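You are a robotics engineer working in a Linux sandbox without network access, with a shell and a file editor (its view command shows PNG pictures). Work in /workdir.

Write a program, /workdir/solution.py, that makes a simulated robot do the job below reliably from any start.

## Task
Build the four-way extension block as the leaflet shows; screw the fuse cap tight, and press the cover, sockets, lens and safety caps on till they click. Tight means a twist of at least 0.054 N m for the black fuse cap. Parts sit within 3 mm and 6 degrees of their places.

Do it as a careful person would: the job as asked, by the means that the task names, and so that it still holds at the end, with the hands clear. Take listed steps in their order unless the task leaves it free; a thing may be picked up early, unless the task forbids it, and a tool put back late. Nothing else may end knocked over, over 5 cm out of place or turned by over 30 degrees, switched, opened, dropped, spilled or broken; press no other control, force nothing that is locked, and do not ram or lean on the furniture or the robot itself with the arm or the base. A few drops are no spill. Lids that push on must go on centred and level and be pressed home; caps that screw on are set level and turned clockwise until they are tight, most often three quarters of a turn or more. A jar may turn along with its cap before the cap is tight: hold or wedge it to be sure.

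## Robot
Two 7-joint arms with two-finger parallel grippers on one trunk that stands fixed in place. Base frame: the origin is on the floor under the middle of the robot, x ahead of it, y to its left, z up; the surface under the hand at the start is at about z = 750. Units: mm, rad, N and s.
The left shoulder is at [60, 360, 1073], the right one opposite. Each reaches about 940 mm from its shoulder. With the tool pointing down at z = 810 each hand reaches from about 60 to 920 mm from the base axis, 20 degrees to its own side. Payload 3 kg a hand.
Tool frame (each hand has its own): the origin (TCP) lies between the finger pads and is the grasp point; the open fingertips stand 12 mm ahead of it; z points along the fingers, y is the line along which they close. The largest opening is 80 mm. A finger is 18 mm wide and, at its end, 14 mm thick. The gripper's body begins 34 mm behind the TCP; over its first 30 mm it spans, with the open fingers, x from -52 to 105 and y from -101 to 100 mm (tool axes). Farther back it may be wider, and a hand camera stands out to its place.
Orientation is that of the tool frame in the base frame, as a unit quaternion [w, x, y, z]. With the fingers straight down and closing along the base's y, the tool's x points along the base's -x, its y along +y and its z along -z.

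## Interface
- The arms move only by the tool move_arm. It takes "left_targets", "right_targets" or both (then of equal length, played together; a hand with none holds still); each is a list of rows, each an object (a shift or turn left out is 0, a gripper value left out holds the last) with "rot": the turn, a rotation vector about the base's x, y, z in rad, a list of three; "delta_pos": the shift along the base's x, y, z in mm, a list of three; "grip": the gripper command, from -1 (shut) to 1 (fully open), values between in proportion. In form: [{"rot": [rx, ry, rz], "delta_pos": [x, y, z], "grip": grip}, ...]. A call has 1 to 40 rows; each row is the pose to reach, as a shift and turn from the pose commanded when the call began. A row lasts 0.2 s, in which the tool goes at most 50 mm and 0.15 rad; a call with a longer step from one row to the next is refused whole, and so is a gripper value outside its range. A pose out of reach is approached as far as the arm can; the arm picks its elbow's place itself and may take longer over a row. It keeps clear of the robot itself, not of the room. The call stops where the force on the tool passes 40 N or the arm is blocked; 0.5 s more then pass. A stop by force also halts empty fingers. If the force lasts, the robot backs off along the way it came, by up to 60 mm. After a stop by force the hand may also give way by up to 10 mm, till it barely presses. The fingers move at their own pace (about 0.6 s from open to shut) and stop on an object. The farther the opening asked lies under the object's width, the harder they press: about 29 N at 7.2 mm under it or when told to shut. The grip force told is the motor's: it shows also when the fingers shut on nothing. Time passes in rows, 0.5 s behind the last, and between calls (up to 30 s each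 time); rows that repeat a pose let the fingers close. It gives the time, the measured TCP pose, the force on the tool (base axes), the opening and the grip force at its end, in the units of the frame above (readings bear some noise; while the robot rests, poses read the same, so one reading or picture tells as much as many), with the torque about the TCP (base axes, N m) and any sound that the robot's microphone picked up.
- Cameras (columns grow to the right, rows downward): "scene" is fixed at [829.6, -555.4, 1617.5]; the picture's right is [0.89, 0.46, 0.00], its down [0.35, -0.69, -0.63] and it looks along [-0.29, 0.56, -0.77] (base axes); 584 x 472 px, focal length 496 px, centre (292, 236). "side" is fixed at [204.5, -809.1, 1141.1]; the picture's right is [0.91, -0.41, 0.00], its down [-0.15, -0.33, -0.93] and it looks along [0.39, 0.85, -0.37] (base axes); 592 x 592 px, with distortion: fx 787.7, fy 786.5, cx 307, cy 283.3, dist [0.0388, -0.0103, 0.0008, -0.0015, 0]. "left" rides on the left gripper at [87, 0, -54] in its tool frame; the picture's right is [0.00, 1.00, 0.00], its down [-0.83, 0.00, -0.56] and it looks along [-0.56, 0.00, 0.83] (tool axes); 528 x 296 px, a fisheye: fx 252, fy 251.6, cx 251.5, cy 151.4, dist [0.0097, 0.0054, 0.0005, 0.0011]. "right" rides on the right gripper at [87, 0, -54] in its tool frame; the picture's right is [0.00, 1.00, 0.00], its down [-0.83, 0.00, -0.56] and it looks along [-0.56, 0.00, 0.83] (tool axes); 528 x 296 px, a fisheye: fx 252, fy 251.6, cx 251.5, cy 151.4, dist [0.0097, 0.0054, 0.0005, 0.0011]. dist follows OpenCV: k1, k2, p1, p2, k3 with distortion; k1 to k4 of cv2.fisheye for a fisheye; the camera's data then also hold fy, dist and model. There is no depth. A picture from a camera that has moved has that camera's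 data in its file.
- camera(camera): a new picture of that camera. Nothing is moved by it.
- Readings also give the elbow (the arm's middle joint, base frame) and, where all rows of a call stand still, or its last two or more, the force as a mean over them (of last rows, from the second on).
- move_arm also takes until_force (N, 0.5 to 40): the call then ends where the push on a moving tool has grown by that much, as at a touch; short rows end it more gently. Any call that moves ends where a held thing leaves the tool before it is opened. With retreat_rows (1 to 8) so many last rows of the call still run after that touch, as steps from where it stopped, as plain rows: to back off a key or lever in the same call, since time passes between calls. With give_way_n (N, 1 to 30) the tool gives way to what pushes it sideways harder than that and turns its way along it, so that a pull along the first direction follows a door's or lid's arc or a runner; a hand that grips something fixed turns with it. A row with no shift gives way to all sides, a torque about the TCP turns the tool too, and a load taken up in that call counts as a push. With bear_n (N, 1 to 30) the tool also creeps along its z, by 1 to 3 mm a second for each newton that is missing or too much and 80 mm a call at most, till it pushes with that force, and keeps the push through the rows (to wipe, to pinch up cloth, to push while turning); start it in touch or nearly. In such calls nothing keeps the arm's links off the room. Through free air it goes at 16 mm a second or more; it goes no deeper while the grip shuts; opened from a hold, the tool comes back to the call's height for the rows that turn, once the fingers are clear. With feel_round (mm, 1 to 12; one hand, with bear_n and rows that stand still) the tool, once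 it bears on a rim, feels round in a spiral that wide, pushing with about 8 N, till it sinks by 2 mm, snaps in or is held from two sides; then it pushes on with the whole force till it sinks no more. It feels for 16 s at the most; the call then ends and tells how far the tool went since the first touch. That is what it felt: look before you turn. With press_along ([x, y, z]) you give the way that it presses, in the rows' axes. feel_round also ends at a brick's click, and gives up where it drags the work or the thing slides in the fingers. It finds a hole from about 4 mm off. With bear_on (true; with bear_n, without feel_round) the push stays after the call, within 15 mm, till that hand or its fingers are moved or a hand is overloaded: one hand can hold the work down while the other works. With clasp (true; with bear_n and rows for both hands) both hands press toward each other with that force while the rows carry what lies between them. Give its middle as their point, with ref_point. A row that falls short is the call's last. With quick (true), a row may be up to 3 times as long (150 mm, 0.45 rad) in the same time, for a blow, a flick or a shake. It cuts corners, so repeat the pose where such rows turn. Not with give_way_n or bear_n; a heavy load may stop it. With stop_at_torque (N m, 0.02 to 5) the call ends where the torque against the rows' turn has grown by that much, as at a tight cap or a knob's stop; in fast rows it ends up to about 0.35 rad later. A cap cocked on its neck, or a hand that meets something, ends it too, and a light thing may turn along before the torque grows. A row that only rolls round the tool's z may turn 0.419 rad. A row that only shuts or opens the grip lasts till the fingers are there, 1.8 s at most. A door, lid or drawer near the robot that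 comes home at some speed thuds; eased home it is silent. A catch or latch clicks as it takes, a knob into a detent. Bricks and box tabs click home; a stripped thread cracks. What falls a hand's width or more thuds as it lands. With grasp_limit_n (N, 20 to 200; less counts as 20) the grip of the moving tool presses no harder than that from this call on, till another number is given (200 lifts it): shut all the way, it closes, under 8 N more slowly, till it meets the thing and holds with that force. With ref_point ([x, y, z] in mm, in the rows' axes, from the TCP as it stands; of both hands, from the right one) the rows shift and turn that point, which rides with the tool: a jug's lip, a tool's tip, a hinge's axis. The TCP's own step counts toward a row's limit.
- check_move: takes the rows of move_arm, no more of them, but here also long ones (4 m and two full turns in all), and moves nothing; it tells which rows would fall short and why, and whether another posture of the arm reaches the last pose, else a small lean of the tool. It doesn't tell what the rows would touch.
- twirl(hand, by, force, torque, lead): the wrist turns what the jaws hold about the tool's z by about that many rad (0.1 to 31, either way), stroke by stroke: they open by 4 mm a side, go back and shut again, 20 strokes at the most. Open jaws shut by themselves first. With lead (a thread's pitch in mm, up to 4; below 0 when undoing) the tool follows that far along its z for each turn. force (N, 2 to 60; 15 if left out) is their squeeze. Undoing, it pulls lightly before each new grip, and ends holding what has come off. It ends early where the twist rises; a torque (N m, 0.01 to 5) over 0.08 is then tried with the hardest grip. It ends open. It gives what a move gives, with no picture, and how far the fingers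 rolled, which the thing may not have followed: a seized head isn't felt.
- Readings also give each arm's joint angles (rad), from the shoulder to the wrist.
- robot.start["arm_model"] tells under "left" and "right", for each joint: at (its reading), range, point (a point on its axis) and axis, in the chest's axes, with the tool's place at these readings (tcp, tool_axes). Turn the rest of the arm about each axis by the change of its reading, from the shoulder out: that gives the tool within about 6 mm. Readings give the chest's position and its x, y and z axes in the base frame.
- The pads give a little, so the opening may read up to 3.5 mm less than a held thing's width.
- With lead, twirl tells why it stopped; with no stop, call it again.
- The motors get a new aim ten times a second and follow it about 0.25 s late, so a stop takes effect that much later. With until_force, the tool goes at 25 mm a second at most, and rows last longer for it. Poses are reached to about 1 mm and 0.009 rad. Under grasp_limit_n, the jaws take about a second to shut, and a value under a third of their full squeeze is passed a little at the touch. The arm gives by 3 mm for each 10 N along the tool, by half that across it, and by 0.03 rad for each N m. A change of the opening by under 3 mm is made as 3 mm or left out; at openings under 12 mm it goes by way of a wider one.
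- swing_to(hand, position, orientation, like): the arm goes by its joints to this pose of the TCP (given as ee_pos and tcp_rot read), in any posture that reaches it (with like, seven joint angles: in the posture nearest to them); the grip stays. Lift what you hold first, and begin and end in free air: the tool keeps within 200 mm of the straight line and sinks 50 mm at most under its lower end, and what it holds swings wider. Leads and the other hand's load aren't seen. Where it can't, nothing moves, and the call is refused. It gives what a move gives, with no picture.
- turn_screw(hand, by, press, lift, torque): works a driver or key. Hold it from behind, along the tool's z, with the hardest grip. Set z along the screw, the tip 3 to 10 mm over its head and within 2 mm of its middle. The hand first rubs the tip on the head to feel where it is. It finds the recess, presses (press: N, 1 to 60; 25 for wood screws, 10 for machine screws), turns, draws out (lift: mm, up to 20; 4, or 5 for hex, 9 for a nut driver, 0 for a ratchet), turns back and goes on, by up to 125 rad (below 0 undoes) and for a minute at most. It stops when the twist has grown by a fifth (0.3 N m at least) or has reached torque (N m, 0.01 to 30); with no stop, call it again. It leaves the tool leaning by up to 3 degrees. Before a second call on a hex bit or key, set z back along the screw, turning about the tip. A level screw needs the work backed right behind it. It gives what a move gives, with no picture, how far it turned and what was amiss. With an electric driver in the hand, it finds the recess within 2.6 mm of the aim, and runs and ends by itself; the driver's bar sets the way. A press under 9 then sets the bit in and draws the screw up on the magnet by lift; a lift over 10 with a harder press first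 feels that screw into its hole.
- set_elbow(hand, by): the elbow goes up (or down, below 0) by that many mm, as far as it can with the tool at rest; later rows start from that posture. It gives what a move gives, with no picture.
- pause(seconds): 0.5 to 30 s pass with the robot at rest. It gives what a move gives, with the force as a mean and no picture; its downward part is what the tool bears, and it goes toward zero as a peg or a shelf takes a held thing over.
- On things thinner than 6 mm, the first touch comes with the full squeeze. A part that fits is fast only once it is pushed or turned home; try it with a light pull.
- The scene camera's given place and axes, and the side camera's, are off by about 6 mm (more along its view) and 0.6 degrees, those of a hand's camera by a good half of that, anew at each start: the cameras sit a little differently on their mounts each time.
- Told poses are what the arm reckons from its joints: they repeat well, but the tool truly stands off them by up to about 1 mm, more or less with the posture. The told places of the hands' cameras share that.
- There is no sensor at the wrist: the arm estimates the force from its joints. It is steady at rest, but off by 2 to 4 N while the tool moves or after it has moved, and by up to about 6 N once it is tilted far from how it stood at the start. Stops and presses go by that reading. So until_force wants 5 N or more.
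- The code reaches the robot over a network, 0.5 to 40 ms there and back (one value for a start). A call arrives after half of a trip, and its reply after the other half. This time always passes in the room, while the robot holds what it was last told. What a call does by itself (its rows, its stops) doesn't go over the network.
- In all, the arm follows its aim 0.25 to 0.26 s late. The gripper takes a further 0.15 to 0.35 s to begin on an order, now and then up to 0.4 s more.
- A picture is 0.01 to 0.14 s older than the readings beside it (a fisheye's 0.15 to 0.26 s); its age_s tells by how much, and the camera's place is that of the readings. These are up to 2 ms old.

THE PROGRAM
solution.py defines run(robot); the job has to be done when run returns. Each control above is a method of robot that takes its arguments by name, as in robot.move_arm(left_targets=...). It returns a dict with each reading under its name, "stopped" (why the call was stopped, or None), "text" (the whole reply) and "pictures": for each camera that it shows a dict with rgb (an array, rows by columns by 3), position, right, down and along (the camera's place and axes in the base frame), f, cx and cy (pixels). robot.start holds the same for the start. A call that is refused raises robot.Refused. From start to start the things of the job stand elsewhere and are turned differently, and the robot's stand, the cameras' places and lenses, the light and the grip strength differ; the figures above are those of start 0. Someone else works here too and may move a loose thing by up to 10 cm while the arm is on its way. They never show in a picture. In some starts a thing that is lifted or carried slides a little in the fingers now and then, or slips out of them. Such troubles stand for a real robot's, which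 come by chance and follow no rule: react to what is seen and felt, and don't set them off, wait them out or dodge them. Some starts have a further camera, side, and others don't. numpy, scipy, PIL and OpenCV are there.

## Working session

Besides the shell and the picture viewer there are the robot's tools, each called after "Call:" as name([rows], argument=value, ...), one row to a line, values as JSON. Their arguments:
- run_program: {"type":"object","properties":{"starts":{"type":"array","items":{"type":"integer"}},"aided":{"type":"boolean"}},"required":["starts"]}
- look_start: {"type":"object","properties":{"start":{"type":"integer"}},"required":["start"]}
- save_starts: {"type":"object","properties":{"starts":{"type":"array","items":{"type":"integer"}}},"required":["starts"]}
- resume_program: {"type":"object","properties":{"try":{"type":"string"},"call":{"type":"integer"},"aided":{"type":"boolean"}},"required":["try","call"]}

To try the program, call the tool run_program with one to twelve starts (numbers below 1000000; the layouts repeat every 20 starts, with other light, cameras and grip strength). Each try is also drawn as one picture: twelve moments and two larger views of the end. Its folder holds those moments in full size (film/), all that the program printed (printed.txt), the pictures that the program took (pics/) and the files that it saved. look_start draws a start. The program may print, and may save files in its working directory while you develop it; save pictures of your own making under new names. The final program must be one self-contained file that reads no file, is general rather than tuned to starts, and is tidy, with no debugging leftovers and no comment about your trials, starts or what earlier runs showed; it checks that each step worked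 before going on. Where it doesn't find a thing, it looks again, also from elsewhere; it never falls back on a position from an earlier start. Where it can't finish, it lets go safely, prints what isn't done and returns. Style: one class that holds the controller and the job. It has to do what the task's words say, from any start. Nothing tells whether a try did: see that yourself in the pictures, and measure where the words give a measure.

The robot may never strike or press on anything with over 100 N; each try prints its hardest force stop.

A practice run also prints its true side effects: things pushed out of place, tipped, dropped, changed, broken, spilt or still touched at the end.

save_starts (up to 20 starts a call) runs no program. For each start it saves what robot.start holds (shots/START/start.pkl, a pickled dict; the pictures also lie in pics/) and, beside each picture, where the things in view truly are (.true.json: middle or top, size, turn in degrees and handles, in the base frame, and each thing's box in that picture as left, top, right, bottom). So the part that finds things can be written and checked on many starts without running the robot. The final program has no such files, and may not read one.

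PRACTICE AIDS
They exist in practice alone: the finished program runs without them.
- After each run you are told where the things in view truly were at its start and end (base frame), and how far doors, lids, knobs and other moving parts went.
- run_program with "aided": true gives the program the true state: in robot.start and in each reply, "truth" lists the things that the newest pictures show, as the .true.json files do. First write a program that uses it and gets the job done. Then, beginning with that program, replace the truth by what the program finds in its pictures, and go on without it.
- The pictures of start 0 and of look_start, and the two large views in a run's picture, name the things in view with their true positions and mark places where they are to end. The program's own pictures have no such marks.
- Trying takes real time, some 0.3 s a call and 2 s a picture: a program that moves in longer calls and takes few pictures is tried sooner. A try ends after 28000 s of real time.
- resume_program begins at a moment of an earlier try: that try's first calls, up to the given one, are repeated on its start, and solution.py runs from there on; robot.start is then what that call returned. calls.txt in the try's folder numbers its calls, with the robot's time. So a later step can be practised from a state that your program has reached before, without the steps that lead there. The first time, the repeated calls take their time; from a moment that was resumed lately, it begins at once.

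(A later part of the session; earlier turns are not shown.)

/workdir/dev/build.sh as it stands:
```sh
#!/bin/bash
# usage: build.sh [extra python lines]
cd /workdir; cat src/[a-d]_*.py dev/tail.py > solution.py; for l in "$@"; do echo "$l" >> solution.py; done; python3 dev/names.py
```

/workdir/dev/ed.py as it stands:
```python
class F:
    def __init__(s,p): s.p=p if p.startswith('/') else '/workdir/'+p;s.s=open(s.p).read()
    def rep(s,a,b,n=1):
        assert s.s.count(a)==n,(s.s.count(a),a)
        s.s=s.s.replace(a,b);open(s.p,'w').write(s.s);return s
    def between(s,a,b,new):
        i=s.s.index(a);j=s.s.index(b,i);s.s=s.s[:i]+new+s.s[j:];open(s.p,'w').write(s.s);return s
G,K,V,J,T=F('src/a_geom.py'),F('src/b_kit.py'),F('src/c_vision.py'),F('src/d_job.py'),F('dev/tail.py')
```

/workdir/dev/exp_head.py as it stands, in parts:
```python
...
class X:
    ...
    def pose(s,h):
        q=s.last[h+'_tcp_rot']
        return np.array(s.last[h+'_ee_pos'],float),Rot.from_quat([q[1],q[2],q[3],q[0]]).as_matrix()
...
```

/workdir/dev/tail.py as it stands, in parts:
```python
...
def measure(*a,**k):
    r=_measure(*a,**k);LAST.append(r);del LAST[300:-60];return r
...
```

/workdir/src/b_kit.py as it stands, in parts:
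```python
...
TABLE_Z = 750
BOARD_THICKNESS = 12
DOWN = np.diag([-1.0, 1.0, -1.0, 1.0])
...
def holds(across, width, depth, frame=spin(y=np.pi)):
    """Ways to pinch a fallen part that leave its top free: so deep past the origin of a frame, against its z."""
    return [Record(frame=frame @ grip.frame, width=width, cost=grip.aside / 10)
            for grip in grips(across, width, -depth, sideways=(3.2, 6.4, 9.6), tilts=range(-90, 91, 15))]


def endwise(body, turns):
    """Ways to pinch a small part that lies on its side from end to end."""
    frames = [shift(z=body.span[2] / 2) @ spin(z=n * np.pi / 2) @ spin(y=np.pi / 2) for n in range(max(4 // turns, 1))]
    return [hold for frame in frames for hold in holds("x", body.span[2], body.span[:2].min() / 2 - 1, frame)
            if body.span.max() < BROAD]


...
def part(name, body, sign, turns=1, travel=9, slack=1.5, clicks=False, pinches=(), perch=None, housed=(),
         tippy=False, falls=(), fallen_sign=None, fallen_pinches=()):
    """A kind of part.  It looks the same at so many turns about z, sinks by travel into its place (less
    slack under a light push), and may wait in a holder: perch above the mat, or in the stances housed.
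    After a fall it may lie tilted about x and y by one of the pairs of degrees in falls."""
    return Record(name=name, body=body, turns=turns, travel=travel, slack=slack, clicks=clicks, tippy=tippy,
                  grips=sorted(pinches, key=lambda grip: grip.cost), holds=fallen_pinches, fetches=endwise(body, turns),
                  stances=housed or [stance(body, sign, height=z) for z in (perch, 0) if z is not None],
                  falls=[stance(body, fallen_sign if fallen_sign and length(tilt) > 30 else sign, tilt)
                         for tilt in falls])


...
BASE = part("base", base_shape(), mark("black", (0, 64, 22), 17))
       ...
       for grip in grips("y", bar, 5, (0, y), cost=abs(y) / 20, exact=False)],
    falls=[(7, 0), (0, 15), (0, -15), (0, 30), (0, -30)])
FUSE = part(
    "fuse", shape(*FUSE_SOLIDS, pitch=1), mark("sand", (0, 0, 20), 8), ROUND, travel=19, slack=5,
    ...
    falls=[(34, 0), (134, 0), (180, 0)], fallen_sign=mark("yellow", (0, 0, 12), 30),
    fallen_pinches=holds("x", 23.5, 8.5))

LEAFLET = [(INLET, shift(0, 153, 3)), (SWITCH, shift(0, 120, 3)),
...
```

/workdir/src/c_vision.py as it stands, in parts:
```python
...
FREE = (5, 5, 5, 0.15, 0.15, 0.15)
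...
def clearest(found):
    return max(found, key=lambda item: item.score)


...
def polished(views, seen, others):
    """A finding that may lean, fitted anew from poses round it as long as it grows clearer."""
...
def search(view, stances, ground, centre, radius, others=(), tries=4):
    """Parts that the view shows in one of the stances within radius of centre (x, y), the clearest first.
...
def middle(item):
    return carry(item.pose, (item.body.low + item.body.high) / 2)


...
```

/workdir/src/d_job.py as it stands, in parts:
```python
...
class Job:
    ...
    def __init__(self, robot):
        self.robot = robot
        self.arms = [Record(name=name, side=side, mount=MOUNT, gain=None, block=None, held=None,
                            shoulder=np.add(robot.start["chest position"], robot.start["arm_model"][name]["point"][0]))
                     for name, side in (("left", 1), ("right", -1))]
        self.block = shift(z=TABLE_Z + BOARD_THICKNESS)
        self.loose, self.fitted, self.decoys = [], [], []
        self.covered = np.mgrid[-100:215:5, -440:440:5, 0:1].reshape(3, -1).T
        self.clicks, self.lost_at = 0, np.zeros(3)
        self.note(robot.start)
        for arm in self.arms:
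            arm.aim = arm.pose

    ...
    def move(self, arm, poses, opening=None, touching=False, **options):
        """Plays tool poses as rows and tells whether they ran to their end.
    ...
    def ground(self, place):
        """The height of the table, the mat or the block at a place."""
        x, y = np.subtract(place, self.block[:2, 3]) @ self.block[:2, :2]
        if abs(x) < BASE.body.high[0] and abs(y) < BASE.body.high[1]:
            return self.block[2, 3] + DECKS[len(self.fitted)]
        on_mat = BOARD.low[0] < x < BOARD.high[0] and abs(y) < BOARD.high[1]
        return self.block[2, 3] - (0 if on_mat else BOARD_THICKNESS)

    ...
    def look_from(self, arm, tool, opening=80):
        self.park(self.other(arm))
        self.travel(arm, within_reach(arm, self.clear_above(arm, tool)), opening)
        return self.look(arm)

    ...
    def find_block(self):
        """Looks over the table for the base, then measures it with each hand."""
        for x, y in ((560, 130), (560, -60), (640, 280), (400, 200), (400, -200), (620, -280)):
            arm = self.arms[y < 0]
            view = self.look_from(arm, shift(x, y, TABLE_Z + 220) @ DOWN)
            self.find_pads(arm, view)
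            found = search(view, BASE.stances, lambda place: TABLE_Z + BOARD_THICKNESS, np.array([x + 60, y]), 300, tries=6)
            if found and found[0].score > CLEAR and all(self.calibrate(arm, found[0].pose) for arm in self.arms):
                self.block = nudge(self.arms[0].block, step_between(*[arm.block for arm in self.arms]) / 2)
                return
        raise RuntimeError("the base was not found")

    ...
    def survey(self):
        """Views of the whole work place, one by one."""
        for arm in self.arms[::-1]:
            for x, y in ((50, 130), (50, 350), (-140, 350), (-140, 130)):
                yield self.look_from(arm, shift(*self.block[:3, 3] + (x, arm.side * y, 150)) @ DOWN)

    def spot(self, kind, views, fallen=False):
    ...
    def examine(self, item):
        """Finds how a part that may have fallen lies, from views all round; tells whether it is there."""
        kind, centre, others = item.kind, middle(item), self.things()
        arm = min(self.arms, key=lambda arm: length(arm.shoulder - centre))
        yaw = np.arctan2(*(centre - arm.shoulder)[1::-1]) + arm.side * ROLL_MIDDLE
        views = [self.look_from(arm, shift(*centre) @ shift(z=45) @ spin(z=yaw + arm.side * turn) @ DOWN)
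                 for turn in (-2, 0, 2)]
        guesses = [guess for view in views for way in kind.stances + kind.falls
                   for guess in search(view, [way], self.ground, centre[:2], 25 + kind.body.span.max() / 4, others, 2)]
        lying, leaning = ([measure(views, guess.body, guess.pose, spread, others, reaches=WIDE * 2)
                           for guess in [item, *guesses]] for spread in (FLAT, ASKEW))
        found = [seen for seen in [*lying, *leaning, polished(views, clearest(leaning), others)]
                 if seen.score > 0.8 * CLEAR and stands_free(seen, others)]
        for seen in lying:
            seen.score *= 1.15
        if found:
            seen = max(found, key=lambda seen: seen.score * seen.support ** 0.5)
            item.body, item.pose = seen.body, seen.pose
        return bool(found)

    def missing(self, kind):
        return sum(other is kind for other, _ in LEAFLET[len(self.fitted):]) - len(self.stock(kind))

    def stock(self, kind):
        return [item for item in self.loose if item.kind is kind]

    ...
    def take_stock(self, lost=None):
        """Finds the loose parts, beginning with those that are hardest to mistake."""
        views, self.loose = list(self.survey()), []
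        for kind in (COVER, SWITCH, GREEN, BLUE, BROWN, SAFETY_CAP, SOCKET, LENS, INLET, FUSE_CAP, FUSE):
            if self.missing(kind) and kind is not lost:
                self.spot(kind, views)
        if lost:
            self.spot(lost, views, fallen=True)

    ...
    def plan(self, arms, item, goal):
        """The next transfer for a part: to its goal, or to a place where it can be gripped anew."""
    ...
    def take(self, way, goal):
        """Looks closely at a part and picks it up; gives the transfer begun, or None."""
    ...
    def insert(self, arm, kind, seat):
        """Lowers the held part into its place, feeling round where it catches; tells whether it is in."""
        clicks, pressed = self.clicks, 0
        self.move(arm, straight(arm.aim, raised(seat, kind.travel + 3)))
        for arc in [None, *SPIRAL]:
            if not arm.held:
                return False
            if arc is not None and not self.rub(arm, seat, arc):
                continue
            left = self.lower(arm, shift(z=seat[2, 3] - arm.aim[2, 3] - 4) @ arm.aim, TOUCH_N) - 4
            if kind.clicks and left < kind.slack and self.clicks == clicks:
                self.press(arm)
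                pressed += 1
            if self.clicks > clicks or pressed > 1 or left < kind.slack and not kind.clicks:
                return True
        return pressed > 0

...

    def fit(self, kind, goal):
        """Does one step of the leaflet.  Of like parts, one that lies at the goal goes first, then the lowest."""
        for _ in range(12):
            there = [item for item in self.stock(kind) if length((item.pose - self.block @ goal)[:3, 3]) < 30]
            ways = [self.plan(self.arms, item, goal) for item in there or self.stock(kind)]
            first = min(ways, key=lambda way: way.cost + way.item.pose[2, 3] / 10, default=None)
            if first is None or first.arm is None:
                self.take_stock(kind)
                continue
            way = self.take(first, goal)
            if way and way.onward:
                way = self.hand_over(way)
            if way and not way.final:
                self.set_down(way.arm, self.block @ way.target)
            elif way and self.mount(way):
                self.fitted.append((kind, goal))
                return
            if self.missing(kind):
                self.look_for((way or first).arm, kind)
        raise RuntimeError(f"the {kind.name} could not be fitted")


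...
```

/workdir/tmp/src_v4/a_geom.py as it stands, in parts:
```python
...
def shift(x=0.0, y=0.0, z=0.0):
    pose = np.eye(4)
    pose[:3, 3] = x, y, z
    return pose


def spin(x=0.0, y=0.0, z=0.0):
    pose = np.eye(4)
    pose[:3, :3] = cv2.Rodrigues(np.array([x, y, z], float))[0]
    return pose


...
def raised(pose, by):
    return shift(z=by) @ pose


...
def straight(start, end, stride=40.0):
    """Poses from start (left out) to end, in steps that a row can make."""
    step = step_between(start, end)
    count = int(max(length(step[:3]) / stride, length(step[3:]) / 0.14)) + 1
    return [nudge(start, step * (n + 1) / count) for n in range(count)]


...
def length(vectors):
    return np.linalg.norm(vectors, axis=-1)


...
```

```bash
cd /workdir && cp -r src tmp/src_v5 && cd dev && cat > e_.py <<'EOF'
from ed import *
K.rep('''         tippy=False, falls=(), fallen_sign=None, fallen_pinches=()):
    """A kind of part.  It looks the same at so many turns about z, sinks by travel into its place (less
    slack under a light push), and may wait in a holder: perch above the mat, or in the stances housed.
    After a fall it may lie tilted about x and y by one of the pairs of degrees in falls."""
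    return Record(name=name, body=body, turns=turns, travel=travel, slack=slack, clicks=clicks, tippy=tippy,
                  grips=sorted(pinches, key=lambda grip: grip.cost), holds=fallen_pinches, fetches=endwise(body, turns),
''','''         tippy=False, falls=(), fallen_sign=None, fallen_pinches=(), fetches=(), twins=()):
    """A kind of part.  It looks the same at so many turns about z, and nearly so when moved by one of twins.
    It sinks by travel into its place (less slack under a light push), and may wait in a holder: perch above
    the mat, or in the stances housed.  After a fall it may lie tilted about x and y by the degrees in falls."""
    return Record(name=name, body=body, turns=turns, travel=travel, slack=slack, clicks=clicks, tippy=tippy,
                  grips=sorted(pinches, key=lambda grip: grip.cost), holds=fallen_pinches, twins=twins,
                  fetches=[*endwise(body, turns), *fetches],
''')
K.rep('''    falls=[(7, 0), (0, 15), (0, -15), (0, 30), (0, -30)])
''','''    falls=[(7, 0), *[(0, side * lean) for lean in (15, 30, 45) for side in (1, -1)]],
    twins=[shift(y=50), shift(y=-50), *[shift(y=y) @ spin(z=np.pi) for y in (-56, -106, -156)]])
''')
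K.rep('''    fallen_pinches=holds("x", 23.5, 8.5))
''','''    fallen_pinches=holds("x", 23.5, 8.5),
    fetches=[hold for n in range(4) for hold in holds("x", 33, 17, spin(z=n * np.pi / 4) @ spin(y=np.pi))])
''')
J.rep('''        found = [seen for seen in [*lying, *leaning, polished(views, clearest(leaning), others)]
''','''        best = polished(views, clearest(leaning), others)
        leaning += [best, *[measure(views, best.body, best.pose @ twin, FREE, others) for twin in kind.twins]]
        found = [seen for seen in [*lying, *leaning, polished(views, clearest(leaning), others)]
''')
J.rep('''        for arm in self.arms[::-1]:
            for x, y in ((50, 130), (50, 350), (-140, 350), (-140, 130)):
                yield self.look_from(arm, shift(*self.block[:3, 3] + (x, arm.side * y, 150)) @ DOWN)
''','''        yaw = next(self.survey_yaws)
        return [self.look_from(arm, shift(*self.block[:3, 3] + (x, arm.side * y, 150)) @ spin(z=arm.side * yaw) @ DOWN)
                for arm in self.arms[::-1] for x, y in ((50, 130), (50, 350), (-140, 350), (-140, 130))]
''')
J.rep('"""Views of the whole work place, one by one."""','"""Views of the whole work place, each time from another side."""')
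J.rep('views, self.loose = list(self.survey()), []','views, self.loose = self.survey(), []')
J.rep('''        self.clicks, self.lost_at = 0, np.zeros(3)
''','''        self.clicks, self.lost_at, self.survey_yaws = 0, np.zeros(3), itertools.cycle((0, -0.8, -1.6))
''')
J.rep('''            found = search(view, BASE.stances, lambda place: TABLE_Z + BOARD_THICKNESS, np.array([x + 60, y]), 300, tries=6)
''','''            found = search(view, BASE.stances, lambda place: self.block[2, 3], np.array([x + 60, y]), 300, tries=6)
''')
J.between('    def fit(self, kind, goal):','            way = self.take(first, goal)','''    def choose(self, kind, goal):
        """The next transfer toward a goal, or None.  Of like parts, one that lies at the goal goes first,
        then one that has fallen, then the lowest."""
        there = [item for item in self.stock(kind) if length((item.pose - self.block @ goal)[:3, 3]) < 30]
        ways = [self.plan(self.arms, item, goal) for item in there or self.stock(kind)]
        return min((way for way in ways if way.arm), default=None,
                   key=lambda way: (not way.item.examined, way.cost + way.item.pose[2, 3] / 10))

    def fit(self, kind, goal):
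        """Does one step of the leaflet."""
        searches = 4
        for _ in range(10):
            first = self.choose(kind, goal)
            while searches and (first is None or self.missing(kind) and searches == 4):
                self.take_stock(kind)
                first, searches = self.choose(kind, goal), searches - 1
            if first is None:
                break
''')
J.rep('''        clicks, pressed = self.clicks, 0
        self.move(arm, straight(arm.aim, raised(seat, kind.travel + 3)))
''','''        clicks, pressed = self.clicks, 0
        if not self.move(arm, straight(arm.aim, raised(seat, kind.travel + 3))):
            return False
''')
EOF
python3 e_.py && cat lk.py && cat ev.py && cd .. && dev/build.sh && python3 dev/ev.py 024
```

```text
# replay look_for (candidates) and examine
from lib3 import *
def tilt(p): return np.arccos(np.clip(p[2,2],-1,1))/DEG
for run in sys.argv[1:]:
    run,*only=run.split(':')
    R=rec(run);W={n:get(run,n)[0].who for n in sorted(R['views']) if n>100};N=[n for n in W if W[n].endswith('look_for')]
    for a,b in zip(N[::2],N[1::2]):
        if only and str(b) not in only: continue
        vs=[get(run,n)[0] for n in (a,b)];ex=[n for n in W if n>b][:3];ev=[get(run,n)[0] for n in ex if W[n].endswith('examine')]
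        v,j,arm=get(run,b);k=LEAFLET[len(j.fitted)][0];t0=time.process_time();c=[]
        j.examine=lambda it:c.append(it);j.spot(k,vs,True);del j.examine
        print(run,b,k.name,f'{time.process_time()-t0:.0f}s',[f'{i.score:.2f} t{tilt(i.pose):.0f} '+tr(i.body,i.pose).split(' yaw')[0][5:] for i in c],end=' ')
        c=[i for i in c if len(ev)==3 and length(middle(i)[:2]-ev[1].tool[:2,3])<40]
        if c:
            it=c[0];q=list(ev);j.look_from=lambda *a:q.pop(0);t0=time.process_time();r=j.examine(it)
            print('=>',r,f'tilt {tilt(it.pose):.0f}',tr(it.body,it.pose),f'{measure(ev,it.body,it.pose,FLAT,j.things()).score:.2f} {time.process_time()-t0:.0f}s',end='')
        print(flush=True)
    from lib3 import _R;_R.clear()
import sys,glob,re
for d in sorted(glob.glob(f'/workdir/runs/{sys.argv[1]}*/log.txt')):
    L=open(d).read().split('\n');o=[];step='';cnt={};emax=0
    def flush():
        if cnt: o.append(step+':'+','.join(f'{k}{"x"+str(len(v)) if len(v)>1 else ""}@{v[0]}' for k,v in cnt.items()))
    for l in L:
        m=re.match(r'\[(\d+)\]',l)
        if not m: continue
        if '=====' in l: flush();cnt={};step=l.split('===== ')[1].split(' cpu')[0].replace(' ','');continue
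        e=re.search(r' l t\d+ .* E(-?\d+)',l)
        if e: emax=max(emax,int(e.group(1)))
        for k,p in (('TAKE','TAKE FAILED'),('PINCH','PINCH FAILED'),('INS','INSERT FAILED'),('MOUNT','MOUNT FAILED'),('relay','RELAY'),('rescue','RESCUE'),('HAND','HANDOVER FAILED'),('exam','EXAMINE True'),('EXAM','EXAMINE False'),('rub','insert/rub'),('prod','prod/lower'),('LOST','left the'),('LOST2','slipped'),('thud','thud'),('LEANT','leant'),('BLOCKED','blocked'),('REACH','out of reach'),('REF','REFUSED'),('TB','Traceback'),('stock','spot cover'),('FORCE','40 N')):
            if p in l and not (k=='stock' and not step): cnt.setdefault(k,[]).append(m.group(1))
        if ' held ' in l and '<<' in l: cnt.setdefault('slid',[]).append(m.group(1)+re.search(r'\([^)]*\)',l).group(0))
        if ' settle ' in l and '<<' in l: cnt.setdefault('lean',[]).append(m.group(1))
        if ' inspect ' in l and '<<' in l: cnt.setdefault('insp',[]).append(m.group(1))
        t=re.search(r'T-err\(([^)]*)\)',l)
        if t and (' pinch ' in l or ' held ' in l or ' block ' in l) and max(abs(float(x)) for x in t.group(1).split())>2.2: cnt.setdefault('ERR'+l.split()[1],[]).append(m.group(1)+'('+t.group(1)+')')
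        if 'capyaw' in l: cnt['yaw']=[l.split('capyaw ')[1]]
    flush();print(d.split('/')[-2][9:],f'E{emax}',' | '.join(o))
103 E379 brownrail2:rubx6@166 | greenrail3:rub@200 | cover5:ERRblock@253(-0.2 2.0 2.4) | fusecap7:relay@306,yaw@[-90.0] | socket12:rub@493
105 E372 greenrail3:rubx3@197 | fusecap7:yaw@[-60.0] | socket9:rubx2@376 | socket12:lean@446,relay@446
107 E370 inlet0:rub@111 | cover5:rubx5@251 | fusecap7:slid@314(-0.5 -0.0 1.2|-0.0 -0.0 0.0),yaw@[-60.0] | socket9:rub@381 | socket10:rub@410 | socket11:rub@439
108 E427 inlet0:ERRblock@125(-0.6 -2.4 0.5) | switch1:ERRpinch@131(0.6 -2.3 0.3) | greenrail3:ERRheld@202(-0.6 -2.3 -0.5) | bluerail4:ERRheld@229(-0.1 -2.3 -0.3) | cover5:LOST@248,MOUNTx3@250,examx7@275,stockx8@275,TAKEx5@279,leanx3@317,ERRpinchx3@317(1.7 -6.6 -9.6),ERRheldx4@325(1.0 -1.9 -9.8),rubx40@333,ERRblockx4@357(-6.2 -2.9 3.3),insp@357,prodx3@407,EXAMx6@445,PINCH@735
113 E382 fusecap7:yaw@[-75.0] | socket9:rubx6@365 | socket11:rubx2@426
114 E436 bluerail4:rubx4@233 | fusecap7:relay@305,yaw@[-60.0] | socket9:rub@415 | socket11:rub@482 | socket12:rub@517
116 E388 brownrail2:slid@160(-0.0 0.0 2.3|-0.1 -0.0 0.2) | greenrail3:slid@187(0.1 0.1 2.7|-0.0 -0.0 0.1) | cover5:rub@247 | fusecap7:relay@290,yaw@[-76.0] | socket9:rubx3@396 | socket11:rubx2@465 | socket12:lean@479,LOST@485,MOUNT@487,exam@509,rescue@517,relay@557
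117 E371 brownrail2:rubx3@166 | greenrail3:slid@194(-0.4 0.0 2.6|0.0 -0.0 -0.0) | cover5:rubx3@255 | fusecap7:yaw@[-60.0] | socket9:rub@384 | socket11:rubx2@442 | safetycap13:ERRheld@495(-1.4 -0.4 2.7),slid@499(0.2 -0.1 3.2|0.0 0.0 -0.0)
118 E400 bluerail4:slid@214(0.0 -0.0 2.9|0.1 0.0 -0.1) | cover5:TAKE@232,exam@257,stock@257 | fusecap7:yaw@[-60.0] | socket9:LOST@388,MOUNT@390,exam@415 | socket12:rubx4@526
119 E403 inlet0:rub@109 | brownrail2:rubx5@168 | fusecap7:yaw@[-60.0] | socket9:rubx2@376
```

```bash
cd /workdir/dev && cat > e_.py <<'EOF'
from ed import *
J.between('    def choose(self, kind, goal):','    def fit(self','''    def choose(self, kind, goal):
        """The next transfer toward a goal, or None.  Of like parts, one on the block goes first, then the lowest."""
        there = [item for item in self.stock(kind) if self.ground(middle(item)[:2]) > self.block[2, 3]]
        ways = [self.plan(self.arms, item, goal) for item in there or self.stock(kind)]
        return min((way for way in ways if way.arm), key=lambda way: way.cost + way.item.pose[2, 3] / 10, default=None)

''')
EOF
python3 e_.py && cd .. && dev/build.sh && cd dev && export OMP_NUM_THREADS=1 && grep -n "EXAMINE" ../runs/025_start106/log.txt | head -5 && (timeout 550 python3 lk.py 025_start106 | head -3)
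```

```text
239:[266]  EXAMINE True cover tilt 23 (661.7 -61.8 778.3) T-err(-1.3 -62.8 -8.7) yaw -0 Ttilt 42
265:[300]  EXAMINE True cover tilt 42 (665.1 -48.6 787.2) T-err(2.1 -49.6 0.2) yaw 0 Ttilt 42
461:[496]  EXAMINE True cover tilt 2 (627.9 -2.2 789.6) T-err(-0.1 -50.2 -2.4) yaw -0 Ttilt 2
025_start106 250 cover 83s ['0.52 t45 (0.8 -48.0 1.4)', '0.34 t0 (-39.9 -36.6 -1.0)'] 
025_start106 283 cover 81s ['0.56 t45 (1.3 -51.1 1.4)', '0.26 t1 (-32.5 -0.3 -2.2)'] => True tilt 42 T-err(-0.6 0.3 0.4) yaw 0 Ttilt 42 0.73 64s
025_start106 479 cover 63s ['0.85 t2 (0.1 -49.8 -2.4)', '0.35 t7 (-13.9 -54.2 14.1)'] => True tilt 2 T-err(-0.8 0.1 0.1) yaw -0 Ttilt 2 0.76 65s
```

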